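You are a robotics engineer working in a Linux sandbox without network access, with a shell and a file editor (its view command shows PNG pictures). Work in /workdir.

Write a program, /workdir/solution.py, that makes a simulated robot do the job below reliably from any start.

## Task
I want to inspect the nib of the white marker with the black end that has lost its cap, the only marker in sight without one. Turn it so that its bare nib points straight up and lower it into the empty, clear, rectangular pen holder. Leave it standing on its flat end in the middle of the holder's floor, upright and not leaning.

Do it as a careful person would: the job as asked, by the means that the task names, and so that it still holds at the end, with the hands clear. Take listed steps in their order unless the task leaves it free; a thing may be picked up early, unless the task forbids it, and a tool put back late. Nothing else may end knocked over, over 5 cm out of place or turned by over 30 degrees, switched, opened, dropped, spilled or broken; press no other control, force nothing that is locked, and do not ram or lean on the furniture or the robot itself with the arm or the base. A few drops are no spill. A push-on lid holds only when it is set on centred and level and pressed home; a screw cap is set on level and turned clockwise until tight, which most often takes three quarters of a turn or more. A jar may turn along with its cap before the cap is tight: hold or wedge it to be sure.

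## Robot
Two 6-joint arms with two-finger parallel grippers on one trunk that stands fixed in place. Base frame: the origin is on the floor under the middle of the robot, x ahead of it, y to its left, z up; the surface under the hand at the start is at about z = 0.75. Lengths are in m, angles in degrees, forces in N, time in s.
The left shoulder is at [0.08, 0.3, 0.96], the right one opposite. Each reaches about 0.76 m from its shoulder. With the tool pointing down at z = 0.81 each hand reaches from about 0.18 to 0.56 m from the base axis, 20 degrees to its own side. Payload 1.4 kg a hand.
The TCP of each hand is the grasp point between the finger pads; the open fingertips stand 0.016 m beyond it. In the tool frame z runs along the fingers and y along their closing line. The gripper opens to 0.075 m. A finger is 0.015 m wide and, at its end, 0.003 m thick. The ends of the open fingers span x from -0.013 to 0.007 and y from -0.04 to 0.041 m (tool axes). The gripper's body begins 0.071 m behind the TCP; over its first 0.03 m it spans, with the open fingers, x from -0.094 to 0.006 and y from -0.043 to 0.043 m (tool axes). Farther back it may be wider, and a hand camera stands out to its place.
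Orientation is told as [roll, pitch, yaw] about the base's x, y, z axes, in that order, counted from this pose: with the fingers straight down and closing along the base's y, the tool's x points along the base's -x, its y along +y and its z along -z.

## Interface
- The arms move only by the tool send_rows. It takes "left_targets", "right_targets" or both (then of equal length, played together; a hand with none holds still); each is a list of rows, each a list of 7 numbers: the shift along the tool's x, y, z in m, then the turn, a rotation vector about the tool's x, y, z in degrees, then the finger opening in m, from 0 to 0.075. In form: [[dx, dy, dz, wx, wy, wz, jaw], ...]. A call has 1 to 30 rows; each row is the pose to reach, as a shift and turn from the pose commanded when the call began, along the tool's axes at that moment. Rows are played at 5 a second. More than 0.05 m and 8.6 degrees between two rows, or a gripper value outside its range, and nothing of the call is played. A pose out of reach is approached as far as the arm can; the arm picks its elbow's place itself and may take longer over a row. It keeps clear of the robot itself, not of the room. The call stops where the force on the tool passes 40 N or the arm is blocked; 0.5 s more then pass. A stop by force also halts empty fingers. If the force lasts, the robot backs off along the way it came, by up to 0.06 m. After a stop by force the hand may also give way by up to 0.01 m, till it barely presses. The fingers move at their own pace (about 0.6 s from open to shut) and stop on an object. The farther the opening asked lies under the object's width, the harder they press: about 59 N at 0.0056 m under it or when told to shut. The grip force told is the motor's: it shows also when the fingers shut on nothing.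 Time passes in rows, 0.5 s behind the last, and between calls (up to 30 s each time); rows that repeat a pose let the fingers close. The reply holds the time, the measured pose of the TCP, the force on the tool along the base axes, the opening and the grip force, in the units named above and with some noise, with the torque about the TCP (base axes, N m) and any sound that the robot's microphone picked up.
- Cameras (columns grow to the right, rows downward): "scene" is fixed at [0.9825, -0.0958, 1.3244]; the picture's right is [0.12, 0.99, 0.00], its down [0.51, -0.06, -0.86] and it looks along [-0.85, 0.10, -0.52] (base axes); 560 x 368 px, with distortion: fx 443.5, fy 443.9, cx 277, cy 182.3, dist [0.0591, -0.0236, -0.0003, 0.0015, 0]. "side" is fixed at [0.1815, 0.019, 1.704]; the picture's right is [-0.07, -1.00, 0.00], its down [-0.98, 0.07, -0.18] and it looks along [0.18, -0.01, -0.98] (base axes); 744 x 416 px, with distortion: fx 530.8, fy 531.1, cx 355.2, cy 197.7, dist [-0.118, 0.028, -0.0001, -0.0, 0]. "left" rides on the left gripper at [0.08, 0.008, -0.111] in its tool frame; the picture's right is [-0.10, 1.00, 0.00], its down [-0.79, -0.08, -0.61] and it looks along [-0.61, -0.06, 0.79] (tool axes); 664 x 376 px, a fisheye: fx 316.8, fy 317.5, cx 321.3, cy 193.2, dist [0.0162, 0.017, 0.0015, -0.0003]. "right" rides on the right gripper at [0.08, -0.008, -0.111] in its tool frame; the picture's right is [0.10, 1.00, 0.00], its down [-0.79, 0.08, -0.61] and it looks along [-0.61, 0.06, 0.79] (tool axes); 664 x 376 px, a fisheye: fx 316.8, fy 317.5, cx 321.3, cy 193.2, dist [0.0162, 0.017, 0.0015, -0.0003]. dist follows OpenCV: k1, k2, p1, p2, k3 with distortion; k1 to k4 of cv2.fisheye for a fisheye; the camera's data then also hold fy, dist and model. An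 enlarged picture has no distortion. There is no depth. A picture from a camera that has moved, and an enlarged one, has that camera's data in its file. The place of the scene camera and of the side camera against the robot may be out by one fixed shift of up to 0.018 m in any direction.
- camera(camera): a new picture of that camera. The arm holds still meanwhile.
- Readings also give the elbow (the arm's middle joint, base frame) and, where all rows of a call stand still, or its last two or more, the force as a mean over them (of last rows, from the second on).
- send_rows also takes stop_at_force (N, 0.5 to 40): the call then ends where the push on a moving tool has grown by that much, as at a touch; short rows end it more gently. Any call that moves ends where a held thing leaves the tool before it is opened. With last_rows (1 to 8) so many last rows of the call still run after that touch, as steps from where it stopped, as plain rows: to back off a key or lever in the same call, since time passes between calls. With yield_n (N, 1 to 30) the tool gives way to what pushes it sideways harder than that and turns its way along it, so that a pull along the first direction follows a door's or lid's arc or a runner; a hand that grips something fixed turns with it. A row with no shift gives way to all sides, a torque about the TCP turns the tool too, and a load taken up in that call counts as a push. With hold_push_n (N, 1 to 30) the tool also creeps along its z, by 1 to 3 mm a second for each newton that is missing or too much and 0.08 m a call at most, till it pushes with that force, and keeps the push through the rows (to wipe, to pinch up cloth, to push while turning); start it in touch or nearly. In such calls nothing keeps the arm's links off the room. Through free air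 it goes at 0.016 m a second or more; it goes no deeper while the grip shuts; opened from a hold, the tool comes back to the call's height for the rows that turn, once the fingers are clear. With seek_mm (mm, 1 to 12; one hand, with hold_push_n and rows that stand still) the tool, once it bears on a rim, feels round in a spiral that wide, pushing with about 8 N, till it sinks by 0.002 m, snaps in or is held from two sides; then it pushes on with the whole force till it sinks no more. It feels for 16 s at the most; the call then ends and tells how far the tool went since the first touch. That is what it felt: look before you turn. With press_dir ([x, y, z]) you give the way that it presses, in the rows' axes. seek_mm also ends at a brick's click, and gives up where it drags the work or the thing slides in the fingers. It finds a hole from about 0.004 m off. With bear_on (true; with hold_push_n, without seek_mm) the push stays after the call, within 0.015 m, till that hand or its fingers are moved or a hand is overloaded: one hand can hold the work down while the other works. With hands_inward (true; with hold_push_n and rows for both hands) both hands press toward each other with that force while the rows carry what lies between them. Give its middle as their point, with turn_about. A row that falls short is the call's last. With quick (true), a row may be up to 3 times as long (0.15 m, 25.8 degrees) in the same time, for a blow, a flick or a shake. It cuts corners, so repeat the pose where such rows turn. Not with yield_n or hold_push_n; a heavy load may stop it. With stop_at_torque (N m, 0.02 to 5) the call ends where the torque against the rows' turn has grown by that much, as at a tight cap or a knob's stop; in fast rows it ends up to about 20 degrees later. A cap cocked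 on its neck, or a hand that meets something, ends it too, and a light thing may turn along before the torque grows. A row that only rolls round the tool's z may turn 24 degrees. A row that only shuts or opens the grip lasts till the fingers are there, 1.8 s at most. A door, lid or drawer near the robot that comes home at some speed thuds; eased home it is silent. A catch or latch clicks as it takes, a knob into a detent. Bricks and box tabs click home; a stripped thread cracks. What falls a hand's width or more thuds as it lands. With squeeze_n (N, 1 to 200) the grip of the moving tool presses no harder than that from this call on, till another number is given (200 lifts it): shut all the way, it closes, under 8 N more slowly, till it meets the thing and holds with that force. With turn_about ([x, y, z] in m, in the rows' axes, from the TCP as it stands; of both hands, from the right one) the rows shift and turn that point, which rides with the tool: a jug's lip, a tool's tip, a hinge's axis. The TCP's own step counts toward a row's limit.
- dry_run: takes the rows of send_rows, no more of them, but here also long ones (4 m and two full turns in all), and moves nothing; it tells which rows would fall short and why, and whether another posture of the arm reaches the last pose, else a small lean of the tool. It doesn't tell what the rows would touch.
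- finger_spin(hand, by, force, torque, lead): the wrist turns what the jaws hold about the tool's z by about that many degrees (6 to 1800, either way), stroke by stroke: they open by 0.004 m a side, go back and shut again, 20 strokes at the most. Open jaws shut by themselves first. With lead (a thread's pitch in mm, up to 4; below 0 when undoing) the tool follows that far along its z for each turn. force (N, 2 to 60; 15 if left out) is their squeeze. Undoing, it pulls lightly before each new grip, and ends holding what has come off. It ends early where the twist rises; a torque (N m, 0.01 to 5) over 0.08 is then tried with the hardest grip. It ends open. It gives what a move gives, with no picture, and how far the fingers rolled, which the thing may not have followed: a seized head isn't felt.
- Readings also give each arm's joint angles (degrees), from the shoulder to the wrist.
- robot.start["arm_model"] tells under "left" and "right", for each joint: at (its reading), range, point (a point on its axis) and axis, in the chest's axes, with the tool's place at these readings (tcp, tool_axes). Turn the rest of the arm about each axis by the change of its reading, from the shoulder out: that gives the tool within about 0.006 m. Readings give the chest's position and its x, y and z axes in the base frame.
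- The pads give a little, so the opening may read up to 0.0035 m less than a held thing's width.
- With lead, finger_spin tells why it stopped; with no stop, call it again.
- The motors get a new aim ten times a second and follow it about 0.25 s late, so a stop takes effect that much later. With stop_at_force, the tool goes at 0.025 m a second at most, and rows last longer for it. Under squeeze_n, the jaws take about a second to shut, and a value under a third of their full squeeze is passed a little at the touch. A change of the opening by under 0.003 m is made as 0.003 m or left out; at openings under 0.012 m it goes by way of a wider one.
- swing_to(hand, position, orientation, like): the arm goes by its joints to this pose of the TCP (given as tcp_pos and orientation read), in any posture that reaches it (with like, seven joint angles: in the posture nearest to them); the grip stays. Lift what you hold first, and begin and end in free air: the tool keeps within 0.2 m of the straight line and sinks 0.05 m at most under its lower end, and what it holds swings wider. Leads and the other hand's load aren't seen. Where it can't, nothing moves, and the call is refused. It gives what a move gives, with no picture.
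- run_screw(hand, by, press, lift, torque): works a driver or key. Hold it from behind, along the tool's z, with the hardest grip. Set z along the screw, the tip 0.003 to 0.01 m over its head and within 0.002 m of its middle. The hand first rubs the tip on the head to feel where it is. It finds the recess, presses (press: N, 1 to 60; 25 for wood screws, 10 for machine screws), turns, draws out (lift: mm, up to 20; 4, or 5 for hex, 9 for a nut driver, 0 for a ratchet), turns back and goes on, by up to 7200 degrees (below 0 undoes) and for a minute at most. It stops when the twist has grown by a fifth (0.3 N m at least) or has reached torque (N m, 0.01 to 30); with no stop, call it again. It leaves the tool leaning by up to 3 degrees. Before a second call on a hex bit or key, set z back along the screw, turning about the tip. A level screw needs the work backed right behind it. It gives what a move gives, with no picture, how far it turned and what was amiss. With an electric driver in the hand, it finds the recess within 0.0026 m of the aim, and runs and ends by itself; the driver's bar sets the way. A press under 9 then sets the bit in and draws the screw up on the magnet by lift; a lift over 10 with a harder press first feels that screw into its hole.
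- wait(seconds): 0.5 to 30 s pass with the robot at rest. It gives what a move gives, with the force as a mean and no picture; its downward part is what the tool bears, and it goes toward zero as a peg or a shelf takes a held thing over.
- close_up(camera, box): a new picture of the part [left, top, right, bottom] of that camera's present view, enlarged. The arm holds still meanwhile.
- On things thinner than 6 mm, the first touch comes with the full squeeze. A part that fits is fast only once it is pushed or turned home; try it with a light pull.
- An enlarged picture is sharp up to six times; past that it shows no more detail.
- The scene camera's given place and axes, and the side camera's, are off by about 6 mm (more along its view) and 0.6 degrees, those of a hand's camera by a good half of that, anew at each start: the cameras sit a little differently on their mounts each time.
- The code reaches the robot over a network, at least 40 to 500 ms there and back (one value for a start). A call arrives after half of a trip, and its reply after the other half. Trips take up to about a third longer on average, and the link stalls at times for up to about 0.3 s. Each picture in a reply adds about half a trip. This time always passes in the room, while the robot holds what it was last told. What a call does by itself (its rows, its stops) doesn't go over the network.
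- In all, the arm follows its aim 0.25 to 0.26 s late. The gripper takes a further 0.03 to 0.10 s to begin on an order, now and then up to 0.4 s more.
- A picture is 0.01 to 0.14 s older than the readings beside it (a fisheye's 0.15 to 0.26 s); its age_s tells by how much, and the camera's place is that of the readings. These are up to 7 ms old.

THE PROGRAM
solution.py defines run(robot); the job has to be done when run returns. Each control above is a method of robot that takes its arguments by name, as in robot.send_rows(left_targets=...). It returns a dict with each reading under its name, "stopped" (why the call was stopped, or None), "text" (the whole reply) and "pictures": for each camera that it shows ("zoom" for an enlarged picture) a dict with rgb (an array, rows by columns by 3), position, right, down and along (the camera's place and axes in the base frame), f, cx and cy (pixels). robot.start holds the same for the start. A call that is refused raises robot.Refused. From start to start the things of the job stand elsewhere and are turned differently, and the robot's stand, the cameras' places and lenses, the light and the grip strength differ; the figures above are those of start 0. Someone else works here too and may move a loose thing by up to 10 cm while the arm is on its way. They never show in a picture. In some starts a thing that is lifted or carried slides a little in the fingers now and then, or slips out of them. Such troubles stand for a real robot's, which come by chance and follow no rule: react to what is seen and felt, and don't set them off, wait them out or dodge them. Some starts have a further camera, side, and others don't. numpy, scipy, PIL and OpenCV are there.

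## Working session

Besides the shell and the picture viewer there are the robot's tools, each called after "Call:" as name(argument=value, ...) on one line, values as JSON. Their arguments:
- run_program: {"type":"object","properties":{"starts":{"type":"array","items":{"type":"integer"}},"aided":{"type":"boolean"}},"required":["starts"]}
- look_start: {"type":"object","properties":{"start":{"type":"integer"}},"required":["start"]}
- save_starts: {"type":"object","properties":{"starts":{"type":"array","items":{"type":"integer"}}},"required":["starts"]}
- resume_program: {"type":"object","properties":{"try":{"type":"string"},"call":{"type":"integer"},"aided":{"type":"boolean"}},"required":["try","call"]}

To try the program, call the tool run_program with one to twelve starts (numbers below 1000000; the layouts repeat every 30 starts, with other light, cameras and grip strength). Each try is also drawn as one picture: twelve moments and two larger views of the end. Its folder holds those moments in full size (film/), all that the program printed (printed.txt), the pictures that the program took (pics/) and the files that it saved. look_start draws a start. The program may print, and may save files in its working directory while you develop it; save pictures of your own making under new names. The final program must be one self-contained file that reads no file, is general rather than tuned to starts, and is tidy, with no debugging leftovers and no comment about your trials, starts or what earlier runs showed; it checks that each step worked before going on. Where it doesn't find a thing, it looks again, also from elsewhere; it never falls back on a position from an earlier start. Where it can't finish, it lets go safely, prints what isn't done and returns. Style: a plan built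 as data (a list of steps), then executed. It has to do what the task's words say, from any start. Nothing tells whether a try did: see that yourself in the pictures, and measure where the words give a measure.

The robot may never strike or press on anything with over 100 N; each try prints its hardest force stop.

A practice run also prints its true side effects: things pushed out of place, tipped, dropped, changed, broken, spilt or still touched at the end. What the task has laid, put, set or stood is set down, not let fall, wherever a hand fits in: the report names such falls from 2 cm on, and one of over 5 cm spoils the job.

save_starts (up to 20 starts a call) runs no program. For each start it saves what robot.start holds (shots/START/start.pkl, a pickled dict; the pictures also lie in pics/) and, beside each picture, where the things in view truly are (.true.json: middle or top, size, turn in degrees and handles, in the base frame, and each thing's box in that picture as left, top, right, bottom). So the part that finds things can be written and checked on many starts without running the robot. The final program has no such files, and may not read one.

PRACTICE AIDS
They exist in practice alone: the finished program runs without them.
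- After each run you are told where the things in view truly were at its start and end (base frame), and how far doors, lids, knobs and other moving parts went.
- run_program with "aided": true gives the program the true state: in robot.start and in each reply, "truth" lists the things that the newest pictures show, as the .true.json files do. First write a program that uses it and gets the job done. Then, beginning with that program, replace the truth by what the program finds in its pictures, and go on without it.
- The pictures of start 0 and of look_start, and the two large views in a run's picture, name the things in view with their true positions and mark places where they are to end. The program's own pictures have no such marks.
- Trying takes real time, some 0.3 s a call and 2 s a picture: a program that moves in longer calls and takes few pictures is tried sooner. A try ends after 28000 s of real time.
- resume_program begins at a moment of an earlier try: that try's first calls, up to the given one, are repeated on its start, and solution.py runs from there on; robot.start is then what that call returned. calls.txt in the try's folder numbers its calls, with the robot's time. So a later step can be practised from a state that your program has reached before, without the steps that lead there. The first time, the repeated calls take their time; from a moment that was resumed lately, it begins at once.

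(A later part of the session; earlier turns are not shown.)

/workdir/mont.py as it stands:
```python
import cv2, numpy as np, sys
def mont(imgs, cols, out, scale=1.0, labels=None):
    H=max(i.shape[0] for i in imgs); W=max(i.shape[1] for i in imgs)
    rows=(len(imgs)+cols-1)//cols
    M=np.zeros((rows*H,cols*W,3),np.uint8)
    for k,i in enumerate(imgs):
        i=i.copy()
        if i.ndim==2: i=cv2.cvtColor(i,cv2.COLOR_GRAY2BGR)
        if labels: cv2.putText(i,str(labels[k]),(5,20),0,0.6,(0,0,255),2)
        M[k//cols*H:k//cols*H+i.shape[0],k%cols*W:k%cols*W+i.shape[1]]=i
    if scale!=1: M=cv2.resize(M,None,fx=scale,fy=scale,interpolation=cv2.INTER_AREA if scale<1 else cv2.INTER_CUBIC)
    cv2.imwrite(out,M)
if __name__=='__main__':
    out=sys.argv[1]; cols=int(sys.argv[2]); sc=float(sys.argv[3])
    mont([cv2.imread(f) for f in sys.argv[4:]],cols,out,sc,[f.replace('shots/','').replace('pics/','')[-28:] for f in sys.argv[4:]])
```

Call:
run_program(starts=[450002,480005,510007,540010,570011,600014,630018,660026,690004,720020,750003,780029], aided=false)

```text
start 450002: the program ran to its end; ended at 145 s after 74 calls; force stops 0; side effects: none; picture: runs/029_start450002/film.png
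truly, at the start (base frame, m): black dry-wipe marker middle [0.457, 0.037, 0.758], turned -167.0 degrees; pen holder middle [0.436, -0.241, 0.801], turned -28.0 degrees; scale tare key middle [0.673, 0.285, 0.766], slid to -0.0 (shut 0.0, open 0.002); scale power key middle [0.688, 0.396, 0.766], slid to -0.0 (shut 0.0, open 0.002); charging pad middle [0.65, -0.535, 0.754], turned -90.0 degrees; desk scale middle [0.756, 0.33, 0.759], turned -98.0 degrees; exercise book's right page middle [0.757, -0.09, 0.754], its own corners [[0.644, -0.034, 0.752], [0.661, -0.171, 0.754], [0.87, -0.145, 0.753], [0.852, -0.008, 0.752]], 100% lying open; exercise book middle [0.757, -0.091, 0.752], turned -83.0 degrees; exercise book's left page middle [0.739, 0.049, 0.754], its own corners [[0.627, 0.104, 0.753], [0.644, -0.033, 0.752], [0.852, -0.006, 0.752], [0.835, 0.13, 0.756]], 100% lying open; exercise book cover middle [0.74, 0.047, 0.752], turned to 0.0 degrees (shut 180.0, open 0.0)
truly, at the end (base frame, m): black dry-wipe marker middle [0.438, -0.242, 0.817], turned 54.0 degrees; pen holder middle [0.436, -0.241, 0.801], turned -28.0 degrees; scale tare key middle [0.673, 0.285, 0.766], slid to -0.0 (shut 0.0, open 0.002); scale power key middle [0.688, 0.396, 0.766], slid to -0.0 (shut 0.0, open 0.002); charging pad middle [0.65, -0.535, 0.754], turned -90.0 degrees; desk scale middle [0.756, 0.33, 0.759], turned -98.0 degrees
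truly, parts that move: scale tare key slides from 0 (shut) to 2 (open) mm: -0 at the start, -0 to -0 on the way, -0 at the end; scale power key slides from 0 (shut) to 2 (open) mm: -0 at the start, -0 to -0 on the way, -0 at the end; exercise book cover turns from 180 (shut) to 0 (open) degrees: 0 at the start, 0 to 0 on the way, 0 at the end
The marker stands nib up in the middle of the pen holder.

start 480005: the program ran to its end; ended at 128 s after 76 calls; force stops 0; side effects: none; picture: runs/029_start480005/film.png
truly, at the start (base frame, m): black dry-wipe marker middle [0.457, 0.037, 0.758], turned -167.0 degrees; pen holder middle [0.494, -0.139, 0.801], turned -25.0 degrees; right desk drawer middle [0.529, -0.22, 0.652], slid to 0.0 (shut 0.0, open 0.32); scale tare key middle [0.673, 0.285, 0.766], slid to -0.0 (shut 0.0, open 0.002); scale power key middle [0.688, 0.396, 0.766], slid to -0.0 (shut 0.0, open 0.002); charging pad middle [0.65, -0.535, 0.754], turned -90.0 degrees; desk scale middle [0.756, 0.33, 0.759], turned -98.0 degrees; exercise book's right page middle [0.757, -0.09, 0.754], its own corners [[0.644, -0.034, 0.752], [0.661, -0.171, 0.754], [0.87, -0.145, 0.753], [0.852, -0.008, 0.752]], 100% lying open; exercise book middle [0.757, -0.091, 0.752], turned -83.0 degrees; exercise book's left page middle [0.739, 0.049, 0.754], its own corners [[0.627, 0.104, 0.753], [0.644, -0.033, 0.752], [0.852, -0.006, 0.752], [0.835, 0.13, 0.756]], 100% lying open; exercise book cover middle [0.74, 0.047, 0.752], turned to 0.0 degrees (shut 180.0, open 0.0)
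truly, at the end (base frame, m): black dry-wipe marker middle [0.492, -0.14, 0.817], turned 139.0 degrees; pen holder middle [0.494, -0.139, 0.801], turned -25.0 degrees; scale tare key middle [0.673, 0.285, 0.766], slid to -0.0 (shut 0.0, open 0.002); scale power key middle [0.688, 0.396, 0.766], slid to -0.0 (shut 0.0, open 0.002); right desk drawer middle [0.529, -0.22, 0.652], slid to 0.0 (shut 0.0, open 0.32); desk scale middle [0.756, 0.33, 0.759], turned -98.0 degrees; charging pad middle [0.65, -0.535, 0.754], turned -90.0 degrees
truly, parts that move: right desk drawer slides from 0 (shut) to 320 (open) mm: 0 at the start, 0 to 0 on the way, 0 at the end; scale tare key slides from 0 (shut) to 2 (open) mm: -0 at the start, -0 to -0 on the way, -0 at the end; scale power key slides from 0 (shut) to 2 (open) mm: -0 at the start, -0 to -0 on the way, -0 at the end; exercise book cover turns from 180 (shut) to 0 (open) degrees: 0 at the start, 0 to 0 on the way, 0 at the end; controller back button slides from 0 (shut) to 2 (open) mm: -0 at the start, -0 to -0 on the way, -0 at the end; controller pairing button slides from 0 (shut) to 2 (open) mm: -0 at the start, -0 to -0 on the way, -0 at the end; thumb stick turns from 0 (shut) to 20 (open) degrees: 0 at the start, 0 to 0 on the way, 0 at the end; controller power button slides from 0 (shut) to 2 (open) mm: -0 at the start, -0 to -0 on the way, -0 at the end
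The marker stands nib up in the middle of the pen holder.

start 510007: the program ran to its end; ended at 98 s after 72 calls; force stops 0; side effects: none; picture: runs/029_start510007/film.png
truly, at the start (base frame, m): black dry-wipe marker middle [0.507, 0.087, 0.758], turned -167.0 degrees; pen holder middle [0.477, -0.129, 0.801], turned -120.0 degrees; right desk drawer middle [0.579, -0.17, 0.652], slid to 0.0 (shut 0.0, open 0.32); scale tare key middle [0.723, 0.335, 0.766], slid to -0.0 (shut 0.0, open 0.002); charging pad middle [0.7, -0.485, 0.754], turned -90.0 degrees; left desk drawer middle [0.579, 0.55, 0.652], slid to 0.0 (shut 0.0, open 0.32); desk scale middle [0.806, 0.38, 0.759], turned -98.0 degrees
truly, at the end (base frame, m): black dry-wipe marker middle [0.478, -0.13, 0.817], turned 148.0 degrees; pen holder middle [0.477, -0.129, 0.801], turned -120.0 degrees; scale tare key middle [0.723, 0.335, 0.766], slid to -0.0 (shut 0.0, open 0.002); right desk drawer middle [0.579, -0.17, 0.652], slid to 0.0 (shut 0.0, open 0.32); charging pad middle [0.7, -0.485, 0.754], turned -90.0 degrees
truly, parts that move: right desk drawer slides from 0 (shut) to 320 (open) mm: 0 at the start, 0 to 0 on the way, 0 at the end; scale tare key slides from 0 (shut) to 2 (open) mm: -0 at the start, -0 to -0 on the way, -0 at the end; left desk drawer slides from 0 (shut) to 320 (open) mm: 0 at the start, 0 to 0 on the way, 0 at the end; exercise book cover turns from 180 (shut) to 0 (open) degrees: 0 at the start, 0 to 0 on the way, 0 at the end; scale power key slides from 0 (shut) to 2 (open) mm: -0 at the start, -0 to -0 on the way, -0 at the end
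The marker stands nib up in the middle of the pen holder.

start 540010: the program ran to its end; ended at 139 s after 81 calls; force stops 0; side effects: none; picture: runs/029_start540010/film.png
truly, at the start (base frame, m): black dry-wipe marker middle [0.457, 0.087, 0.758], turned -167.0 degrees; pen holder middle [0.482, -0.167, 0.801], turned -29.0 degrees; right desk drawer middle [0.529, -0.17, 0.652], slid to 0.0 (shut 0.0, open 0.32); scale tare key middle [0.673, 0.335, 0.766], slid to -0.0 (shut 0.0, open 0.002); charging pad middle [0.65, -0.485, 0.754], turned -90.0 degrees; scale power key middle [0.688, 0.446, 0.766], slid to -0.0 (shut 0.0, open 0.002); left desk drawer middle [0.529, 0.55, 0.652], slid to 0.0 (shut 0.0, open 0.32); desk scale middle [0.756, 0.38, 0.759], turned -98.0 degrees; exercise book's left page middle [0.739, 0.099, 0.754], its own corners [[0.627, 0.154, 0.753], [0.644, 0.017, 0.752], [0.852, 0.044, 0.752], [0.835, 0.18, 0.756]], 100% lying open; exercise book cover middle [0.74, 0.097, 0.752], turned to 0.0 degrees (shut 180.0, open 0.0); charging pad lead middle [0.751, -0.528, 0.752]
truly, at the end (base frame, m): black dry-wipe marker middle [0.484, -0.166, 0.817], turned -180.0 degrees; pen holder middle [0.482, -0.167, 0.801], turned -29.0 degrees; scale tare key middle [0.673, 0.335, 0.766], slid to -0.0 (shut 0.0, open 0.002); charging pad middle [0.65, -0.485, 0.754], turned -90.0 degrees; scale power key middle [0.688, 0.446, 0.766], slid to -0.0 (shut 0.0, open 0.002); right desk drawer middle [0.529, -0.17, 0.652], slid to 0.0 (shut 0.0, open 0.32); desk scale middle [0.756, 0.38, 0.759], turned -98.0 degrees
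truly, parts that move: right desk drawer slides from 0 (shut) to 320 (open) mm: 0 at the start, 0 to 0 on the way, 0 at the end; scale tare key slides from 0 (shut) to 2 (open) mm: -0 at the start, -0 to -0 on the way, -0 at the end; scale power key slides from 0 (shut) to 2 (open) mm: -0 at the start, -0 to -0 on the way, -0 at the end; left desk drawer slides from 0 (shut) to 320 (open) mm: 0 at the start, 0 to 0 on the way, 0 at the end; exercise book cover turns from 180 (shut) to 0 (open) degrees: 0 at the start, 0 to 0 on the way, 0 at the end; controller back button slides from 0 (shut) to 2 (open) mm: -0 at the start, -0 to -0 on the way, -0 at the end; thumb stick turns from 0 (shut) to 20 (open) degrees: 0 at the start, 0 to 0 on the way, 0 at the end; controller power button slides from 0 (shut) to 2 (open) mm: -0 at the start, -0 to -0 on the way, -0 at the end
The marker stands nib up in the middle of the pen holder.

start 570011: the program ran to its end; ended at 137 s after 76 calls; force stops 0; side effects: none; picture: runs/029_start570011/film.png
truly, at the start (base frame, m): black dry-wipe marker middle [0.407, 0.137, 0.758], turned -167.0 degrees; pen holder middle [0.417, -0.118, 0.801], turned 142.0 degrees; scale tare key middle [0.623, 0.385, 0.766], slid to -0.0 (shut 0.0, open 0.002); charging pad middle [0.6, -0.435, 0.754], turned -90.0 degrees; scale power key middle [0.638, 0.496, 0.766], slid to -0.0 (shut 0.0, open 0.002); exercise book's left page middle [0.689, 0.149, 0.754], its own corners [[0.577, 0.204, 0.753], [0.594, 0.067, 0.752], [0.802, 0.094, 0.752], [0.785, 0.23, 0.756]], 100% lying open; exercise book cover middle [0.69, 0.147, 0.752], turned to 0.0 degrees (shut 180.0, open 0.0); desk scale middle [0.706,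 0.43, 0.759], turned -98.0 degrees; charging pad lead middle [0.701, -0.478, 0.752]; exercise book middle [0.707, 0.009, 0.752], turned -83.0 degrees; exercise book's right page middle [0.707, 0.01, 0.754], its own corners [[0.594, 0.066, 0.752], [0.611, -0.071, 0.754], [0.82, -0.045, 0.753], [0.802, 0.092, 0.752]], 100% lying open
truly, at the end (base frame, m): black dry-wipe marker middle [0.418, -0.118, 0.817], turned 120.0 degrees; pen holder middle [0.417, -0.118, 0.801], turned 142.0 degrees; scale tare key middle [0.623, 0.385, 0.766], slid to -0.0 (shut 0.0, open 0.002); charging pad middle [0.6, -0.435, 0.754], turned -90.0 degrees; scale power key middle [0.638, 0.496, 0.766], slid to -0.0 (shut 0.0, open 0.002); exercise book's left page middle [0.689, 0.149, 0.754], its own corners [[0.577, 0.204, 0.753], [0.594, 0.067, 0.752], [0.802, 0.094, 0.752], [0.785, 0.23, 0.756]], 100% lying open; desk scale middle [0.706, 0.43, 0.759], turned -98.0 degrees; exercise book cover middle [0.69, 0.147, 0.752], turned to 0.0 degrees (shut 180.0, open 0.0); charging pad lead middle [0.701, -0.478, 0.752]
truly, parts that move: scale tare key slides from 0 (shut) to 2 (open) mm: -0 at the start, -0 to -0 on the way, -0 at the end; scale power key slides from 0 (shut) to 2 (open) mm: -0 at the start, -0 to -0 on the way, -0 at the end; exercise book cover turns from 180 (shut) to 0 (open) degrees: 0 at the start, 0 to 0 on the way, 0 at the end; right desk drawer slides from 0 (shut) to 320 (open) mm: 0 at the start, 0 to 0 on the way, 0 at the end; thumb stick turns from 0 (shut) to 20 (open) degrees: 0 at the start, 0 to 0 on the way, 0 at the end
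The marker stands nib up in the middle of the pen holder.

start 600014: the program ran to its end; ended at 136 s after 101 calls; force stops 0; side effects: none; picture: runs/029_start600014/film.png
truly, at the start (base frame, m): black dry-wipe marker middle [0.507, 0.037, 0.758], turned -167.0 degrees; pen holder middle [0.519, -0.075, 0.801], turned 83.0 degrees; right desk drawer middle [0.579, -0.22, 0.652], slid to 0.0 (shut 0.0, open 0.32); scale tare key middle [0.723, 0.285, 0.766], slid to -0.0 (shut 0.0, open 0.002); left desk drawer middle [0.579, 0.5, 0.652], slid to 0.0 (shut 0.0, open 0.32); scale power key middle [0.738, 0.396, 0.766], slid to -0.0 (shut 0.0, open 0.002); charging pad middle [0.7, -0.535, 0.754], turned -90.0 degrees; desk scale middle [0.806, 0.33, 0.759], turned -98.0 degrees
truly, at the end (base frame, m): black dry-wipe marker middle [0.52, -0.075, 0.817], turned -28.0 degrees; pen holder middle [0.519, -0.075, 0.801], turned 83.0 degrees; scale tare key middle [0.723, 0.285, 0.766], slid to -0.0 (shut 0.0, open 0.002); scale power key middle [0.738, 0.396, 0.766], slid to -0.0 (shut 0.0, open 0.002); right desk drawer middle [0.579, -0.22, 0.652], slid to 0.0 (shut 0.0, open 0.32)
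truly, parts that move: right desk drawer slides from 0 (shut) to 320 (open) mm: 0 at the start, 0 to 0 on the way, 0 at the end; scale tare key slides from 0 (shut) to 2 (open) mm: -0 at the start, -0 to -0 on the way, -0 at the end; left desk drawer slides from 0 (shut) to 320 (open) mm: 0 at the start, 0 to 0 on the way, 0 at the end; scale power key slides from 0 (shut) to 2 (open) mm: -0 at the start, -0 to -0 on the way, -0 at the end; exercise book cover turns from 180 (shut) to 0 (open) degrees: 0 at the start, 0 to 0 on the way, 0 at the end
The marker stands nib up in the middle of the pen holder.

start 630018: the program ran to its end; ended at 129 s after 79 calls; force stops 0; side effects: none; picture: runs/029_start630018/film.png
truly, at the start (base frame, m): black dry-wipe marker middle [0.457, 0.087, 0.758], turned -167.0 degrees; pen holder middle [0.575, -0.017, 0.801], turned 81.0 degrees; right desk drawer middle [0.529, -0.17, 0.652], slid to 0.0 (shut 0.0, open 0.32); scale tare key middle [0.673, 0.335, 0.766], slid to -0.0 (shut 0.0, open 0.002); charging pad middle [0.65, -0.485, 0.754], turned -90.0 degrees; scale power key middle [0.688, 0.446, 0.766], slid to -0.0 (shut 0.0, open 0.002); left desk drawer middle [0.529, 0.55, 0.652], slid to 0.0 (shut 0.0, open 0.32); desk scale middle [0.756, 0.38, 0.759], turned -98.0 degrees; exercise book's left page middle [0.739, 0.099, 0.754], its own corners [[0.627, 0.154, 0.753], [0.644, 0.017, 0.752], [0.852, 0.044, 0.752], [0.835, 0.18, 0.756]], 100% lying open; exercise book cover middle [0.74, 0.097, 0.752], turned to 0.0 degrees (shut 180.0, open 0.0); charging pad lead middle [0.751, -0.528, 0.752]
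truly, at the end (base frame, m): black dry-wipe marker middle [0.577, -0.018, 0.817], turned 88.0 degrees; pen holder middle [0.575, -0.017, 0.801], turned 81.0 degrees; scale tare key middle [0.673, 0.335, 0.766], slid to -0.0 (shut 0.0, open 0.002); scale power key middle [0.688, 0.446, 0.766], slid to -0.0 (shut 0.0, open 0.002); charging pad middle [0.65, -0.485, 0.754], turned -90.0 degrees; right desk drawer middle [0.529, -0.17, 0.652], slid to 0.0 (shut 0.0, open 0.32); desk scale middle [0.756, 0.38, 0.759], turned -98.0 degrees
truly, parts that move: right desk drawer slides from 0 (shut) to 320 (open) mm: 0 at the start, 0 to 0 on the way, 0 at the end; scale tare key slides from 0 (shut) to 2 (open) mm: -0 at the start, -0 to -0 on the way, -0 at the end; scale power key slides from 0 (shut) to 2 (open) mm: -0 at the start, -0 to -0 on the way, -0 at the end; left desk drawer slides from 0 (shut) to 320 (open) mm: 0 at the start, 0 to 0 on the way, 0 at the end; exercise book cover turns from 180 (shut) to 0 (open) degrees: 0 at the start, 0 to 0 on the way, 0 at the end; thumb stick turns from 0 (shut) to 20 (open) degrees: 0 at the start, 0 to 0 on the way, 0 at the end; controller back button slides from 0 (shut) to 2 (open) mm: -0 at the start, -0 to -0 on the way, -0 at the end; controller pairing button slides from 0 (shut) to 2 (open) mm: -0 at the start, -0 to -0 on the way, -0 at the end
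The marker stands nib up in the middle of the pen holder.

start 660026: the program ran to its end; ended at 133 s after 77 calls; force stops 0; side effects: none; picture: runs/029_start660026/film.png
truly, at the start (base frame, m): black dry-wipe marker middle [0.457, 0.087, 0.758], turned -167.0 degrees; pen holder middle [0.461, -0.193, 0.801], turned 68.0 degrees; scale tare key middle [0.673, 0.335, 0.766], slid to -0.0 (shut 0.0, open 0.002); charging pad middle [0.65, -0.485, 0.754], turned -90.0 degrees; scale power key middle [0.688, 0.446, 0.766], slid to -0.0 (shut 0.0, open 0.002); desk scale middle [0.756, 0.38, 0.759], turned -98.0 degrees; exercise book's left page middle [0.739, 0.099, 0.754], its own corners [[0.627, 0.154, 0.753], [0.644, 0.017, 0.752], [0.852, 0.044, 0.752], [0.835, 0.18, 0.756]], 100% lying open; exercise book cover middle [0.74, 0.097, 0.752], turned to 0.0 degrees (shut 180.0, open 0.0); charging pad lead middle [0.751, -0.528, 0.752]
truly, at the end (base frame, m): black dry-wipe marker middle [0.462, -0.193, 0.817], turned 95.0 degrees; pen holder middle [0.461, -0.193, 0.801], turned 68.0 degrees; scale tare key middle [0.673, 0.335, 0.766], slid to -0.0 (shut 0.0, open 0.002); scale power key middle [0.688, 0.446, 0.766], slid to -0.0 (shut 0.0, open 0.002); charging pad middle [0.65, -0.485, 0.754], turned -90.0 degrees; desk scale middle [0.756, 0.38, 0.759], turned -98.0 degrees
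truly, parts that move: scale tare key slides from 0 (shut) to 2 (open) mm: -0 at the start, -0 to -0 on the way, -0 at the end; scale power key slides from 0 (shut) to 2 (open) mm: -0 at the start, -0 to -0 on the way, -0 at the end; exercise book cover turns from 180 (shut) to 0 (open) degrees: 0 at the start, 0 to 0 on the way, 0 at the end; controller back button slides from 0 (shut) to 2 (open) mm: -0 at the start, -0 to -0 on the way, -0 at the end
The marker stands nib up in the middle of the pen holder.

start 690004: the program ran to its end; ended at 120 s after 85 calls; force stops 0; side effects: none; picture: runs/029_start690004/film.png
truly, at the start (base frame, m): black dry-wipe marker middle [0.457, 0.037, 0.758], turned -167.0 degrees; pen holder middle [0.385, -0.086, 0.801], turned -96.0 degrees; scale tare key middle [0.673, 0.285, 0.766], slid to -0.0 (shut 0.0, open 0.002); scale power key middle [0.688, 0.396, 0.766], slid to -0.0 (shut 0.0, open 0.002); charging pad middle [0.65, -0.535, 0.754], turned -90.0 degrees; desk scale middle [0.756, 0.33, 0.759], turned -98.0 degrees; exercise book's right page middle [0.757, -0.09, 0.754], its own corners [[0.644, -0.034, 0.752], [0.661, -0.171, 0.754], [0.87, -0.145, 0.753], [0.852, -0.008, 0.752]], 100% lying open; exercise book middle [0.757, -0.091, 0.752], turned -83.0 degrees; exercise book's left page middle [0.739, 0.049, 0.754], its own corners [[0.627, 0.104, 0.753], [0.644, -0.033, 0.752], [0.852, -0.006, 0.752], [0.835, 0.13, 0.756]], 100% lying open; exercise book cover middle [0.74, 0.047, 0.752], turned to 0.0 degrees (shut 180.0, open 0.0)
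truly, at the end (base frame, m): black dry-wipe marker middle [0.387, -0.086, 0.817], turned 56.0 degrees; pen holder middle [0.385, -0.086, 0.801], turned -96.0 degrees; scale tare key middle [0.673, 0.285, 0.766], slid to -0.0 (shut 0.0, open 0.002); scale power key middle [0.688, 0.396, 0.766], slid to -0.0 (shut 0.0, open 0.002); desk scale middle [0.756, 0.33, 0.759], turned -98.0 degrees; charging pad middle [0.65, -0.535, 0.754], turned -90.0 degrees
truly, parts that move: scale tare key slides from 0 (shut) to 2 (open) mm: -0 at the start, -0 to -0 on the way, -0 at the end; scale power key slides from 0 (shut) to 2 (open) mm: -0 at the start, -0 to -0 on the way, -0 at the end; exercise book cover turns from 180 (shut) to 0 (open) degrees: 0 at the start, 0 to 0 on the way, 0 at the end
The marker stands nib up in the middle of the pen holder.

start 720020: the program ran to its end; ended at 114 s after 66 calls; force stops 0; side effects: none; picture: runs/029_start720020/film.png
truly, at the start (base frame, m): black dry-wipe marker middle [0.507, 0.087, 0.758], turned -167.0 degrees; pen holder middle [0.433, -0.133, 0.801], turned 89.0 degrees; right desk drawer middle [0.579, -0.17, 0.652], slid to 0.0 (shut 0.0, open 0.32); scale tare key middle [0.723, 0.335, 0.766], slid to -0.0 (shut 0.0, open 0.002); charging pad middle [0.7, -0.485, 0.754], turned -90.0 degrees; left desk drawer middle [0.579, 0.55, 0.652], slid to 0.0 (shut 0.0, open 0.32); scale power key middle [0.738, 0.446, 0.766], slid to -0.0 (shut 0.0, open 0.002); desk scale middle [0.806, 0.38, 0.759], turned -98.0 degrees
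truly, at the end (base frame, m): black dry-wipe marker middle [0.434, -0.132, 0.817], turned -12.0 degrees; pen holder middle [0.433, -0.133, 0.801], turned 89.0 degrees; scale tare key middle [0.723, 0.335, 0.766], slid to -0.0 (shut 0.0, open 0.002); right desk drawer middle [0.579, -0.17, 0.652], slid to 0.0 (shut 0.0, open 0.32); charging pad middle [0.7, -0.485, 0.754], turned -90.0 degrees; scale power key middle [0.738, 0.446, 0.766], slid to -0.0 (shut 0.0, open 0.002)
truly, parts that move: right desk drawer slides from 0 (shut) to 320 (open) mm: 0 at the start, 0 to 0 on the way, 0 at the end; scale tare key slides from 0 (shut) to 2 (open) mm: -0 at the start, -0 to -0 on the way, -0 at the end; left desk drawer slides from 0 (shut) to 320 (open) mm: 0 at the start, 0 to 0 on the way, 0 at the end; scale power key slides from 0 (shut) to 2 (open) mm: -0 at the start, -0 to -0 on the way, -0 at the end; exercise book cover turns from 180 (shut) to 0 (open) degrees: 0 at the start, 0 to 0 on the way, 0 at the end
The marker stands nib up in the middle of the pen holder.

start 750003: the program ran to its end; ended at 108 s after 65 calls; force stops 0; side effects: none; picture: runs/029_start750003/film.png
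truly, at the start (base frame, m): black dry-wipe marker middle [0.407, 0.087, 0.758], turned -167.0 degrees; pen holder middle [0.473, -0.201, 0.801], turned -3.0 degrees; scale tare key middle [0.623, 0.335, 0.766], slid to -0.0 (shut 0.0, open 0.002); charging pad middle [0.6, -0.485, 0.754], turned -90.0 degrees; scale power key middle [0.638, 0.446, 0.766], slid to -0.0 (shut 0.0, open 0.002); desk scale middle [0.706, 0.38, 0.759], turned -98.0 degrees; exercise book's left page middle [0.689, 0.099, 0.754], its own corners [[0.577, 0.154, 0.753], [0.594, 0.017, 0.752], [0.802, 0.044, 0.752], [0.785, 0.18, 0.756]], 100% lying open; exercise book cover middle [0.69, 0.097, 0.752], turned to 0.0 degrees (shut 180.0, open 0.0); charging pad lead middle [0.701, -0.528, 0.752]; exercise book's right page middle [0.707, -0.04, 0.754], its own corners [[0.594, 0.016, 0.752], [0.611, -0.121, 0.754], [0.82, -0.095, 0.753], [0.802, 0.042, 0.752]], 100% lying open; exercise book middle [0.707, -0.041, 0.752], turned -83.0 degrees; game controller middle [0.812, -0.237, 0.768], turned -90.0 degrees
truly, at the end (base frame, m): black dry-wipe marker middle [0.474, -0.201, 0.817], turned 97.0 degrees; pen holder middle [0.473, -0.201, 0.801], turned -3.0 degrees; scale tare key middle [0.623, 0.335, 0.766], slid to -0.0 (shut 0.0, open 0.002); scale power key middle [0.638, 0.446, 0.766], slid to -0.0 (shut 0.0, open 0.002); charging pad middle [0.6, -0.485, 0.754], turned -90.0 degrees; desk scale middle [0.706, 0.38, 0.759], turned -98.0 degrees; exercise book's left page middle [0.689, 0.099, 0.754], its own corners [[0.577, 0.154, 0.753], [0.594, 0.017, 0.752], [0.802, 0.044, 0.752], [0.785, 0.18, 0.756]], 100% lying open; exercise book cover middle [0.69, 0.097, 0.752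], turned to 0.0 degrees (shut 180.0, open 0.0)
truly, parts that move: scale tare key slides from 0 (shut) to 2 (open) mm: -0 at the start, -0 to -0 on the way, -0 at the end; scale power key slides from 0 (shut) to 2 (open) mm: -0 at the start, -0 to -0 on the way, -0 at the end; exercise book cover turns from 180 (shut) to 0 (open) degrees: 0 at the start, 0 to 0 on the way, 0 at the end; thumb stick turns from 0 (shut) to 20 (open) degrees: 0 at the start, 0 to 0 on the way, 0 at the end; controller power button slides from 0 (shut) to 2 (open) mm: -0 at the start, -0 to -0 on the way, -0 at the end
The marker stands nib up in the middle of the pen holder.

start 780029: the program ran to its end; ended at 125 s after 67 calls; force stops 0; side effects: none; picture: runs/029_start780029/film.png
truly, at the start (base frame, m): black dry-wipe marker middle [0.457, 0.087, 0.758], turned -167.0 degrees; pen holder middle [0.484, -0.135, 0.801], turned 85.0 degrees; scale tare key middle [0.673, 0.335, 0.766], slid to -0.0 (shut 0.0, open 0.002); charging pad middle [0.65, -0.485, 0.754], turned -90.0 degrees; scale power key middle [0.688, 0.446, 0.766], slid to -0.0 (shut 0.0, open 0.002); desk scale middle [0.756, 0.38, 0.759], turned -98.0 degrees; exercise book's left page middle [0.739, 0.099, 0.754], its own corners [[0.627, 0.154, 0.753], [0.644, 0.017, 0.752], [0.852, 0.044, 0.752], [0.835, 0.18, 0.756]], 100% lying open; exercise book cover middle [0.74, 0.097, 0.752], turned to 0.0 degrees (shut 180.0, open 0.0); charging pad lead middle [0.751, -0.528, 0.752]
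truly, at the end (base frame, m): black dry-wipe marker middle [0.485, -0.134, 0.817], turned 77.0 degrees; pen holder middle [0.484, -0.135, 0.801], turned 85.0 degrees; scale tare key middle [0.673, 0.335, 0.766], slid to -0.0 (shut 0.0, open 0.002); charging pad middle [0.65, -0.485, 0.754], turned -90.0 degrees; scale power key middle [0.688, 0.446, 0.766], slid to -0.0 (shut 0.0, open 0.002); desk scale middle [0.756, 0.38, 0.759], turned -98.0 degrees
truly, parts that move: scale tare key slides from 0 (shut) to 2 (open) mm: -0 at the start, -0 to -0 on the way, -0 at the end; scale power key slides from 0 (shut) to 2 (open) mm: -0 at the start, -0 to -0 on the way, -0 at the end; exercise book cover turns from 180 (shut) to 0 (open) degrees: 0 at the start, 0 to 0 on the way, 0 at the end; controller back button slides from 0 (shut) to 2 (open) mm: -0 at the start, -0 to -0 on the way, -0 at the end; controller pairing button slides from 0 (shut) to 2 (open) mm: -0 at the start, -0 to -0 on the way, -0 at the end; thumb stick turns from 0 (shut) to 20 (open) degrees: 0 at the start, 0 to 0 on the way, 0 at the end; controller power button slides from 0 (shut) to 2 (open) mm: -0 at the start, -0 to -0 on the way, -0 at the end
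The marker stands nib up in the middle of the pen holder.
```

```bash
cd /workdir; awk '{printf "%s", ($4=="close_up"?"z":$4=="send_rows"?"M":"c")}' runs/029_start600014/calls.txt; echo; P=runs/029_start600014/pics; python3 mont.py view/m.png 6 0.35 $(ls $P/*zoom.png | tail -36)
```

```text
czczMzzMzMMzMMzMMzzMMzzMzMMzMzMMMzMMMMzzMMzzzzzMMzzzMMzzzMMzzzMMMzzzMMMMMzzzMMzzzMMzzzMzzzMzzzMMMMzzM
```

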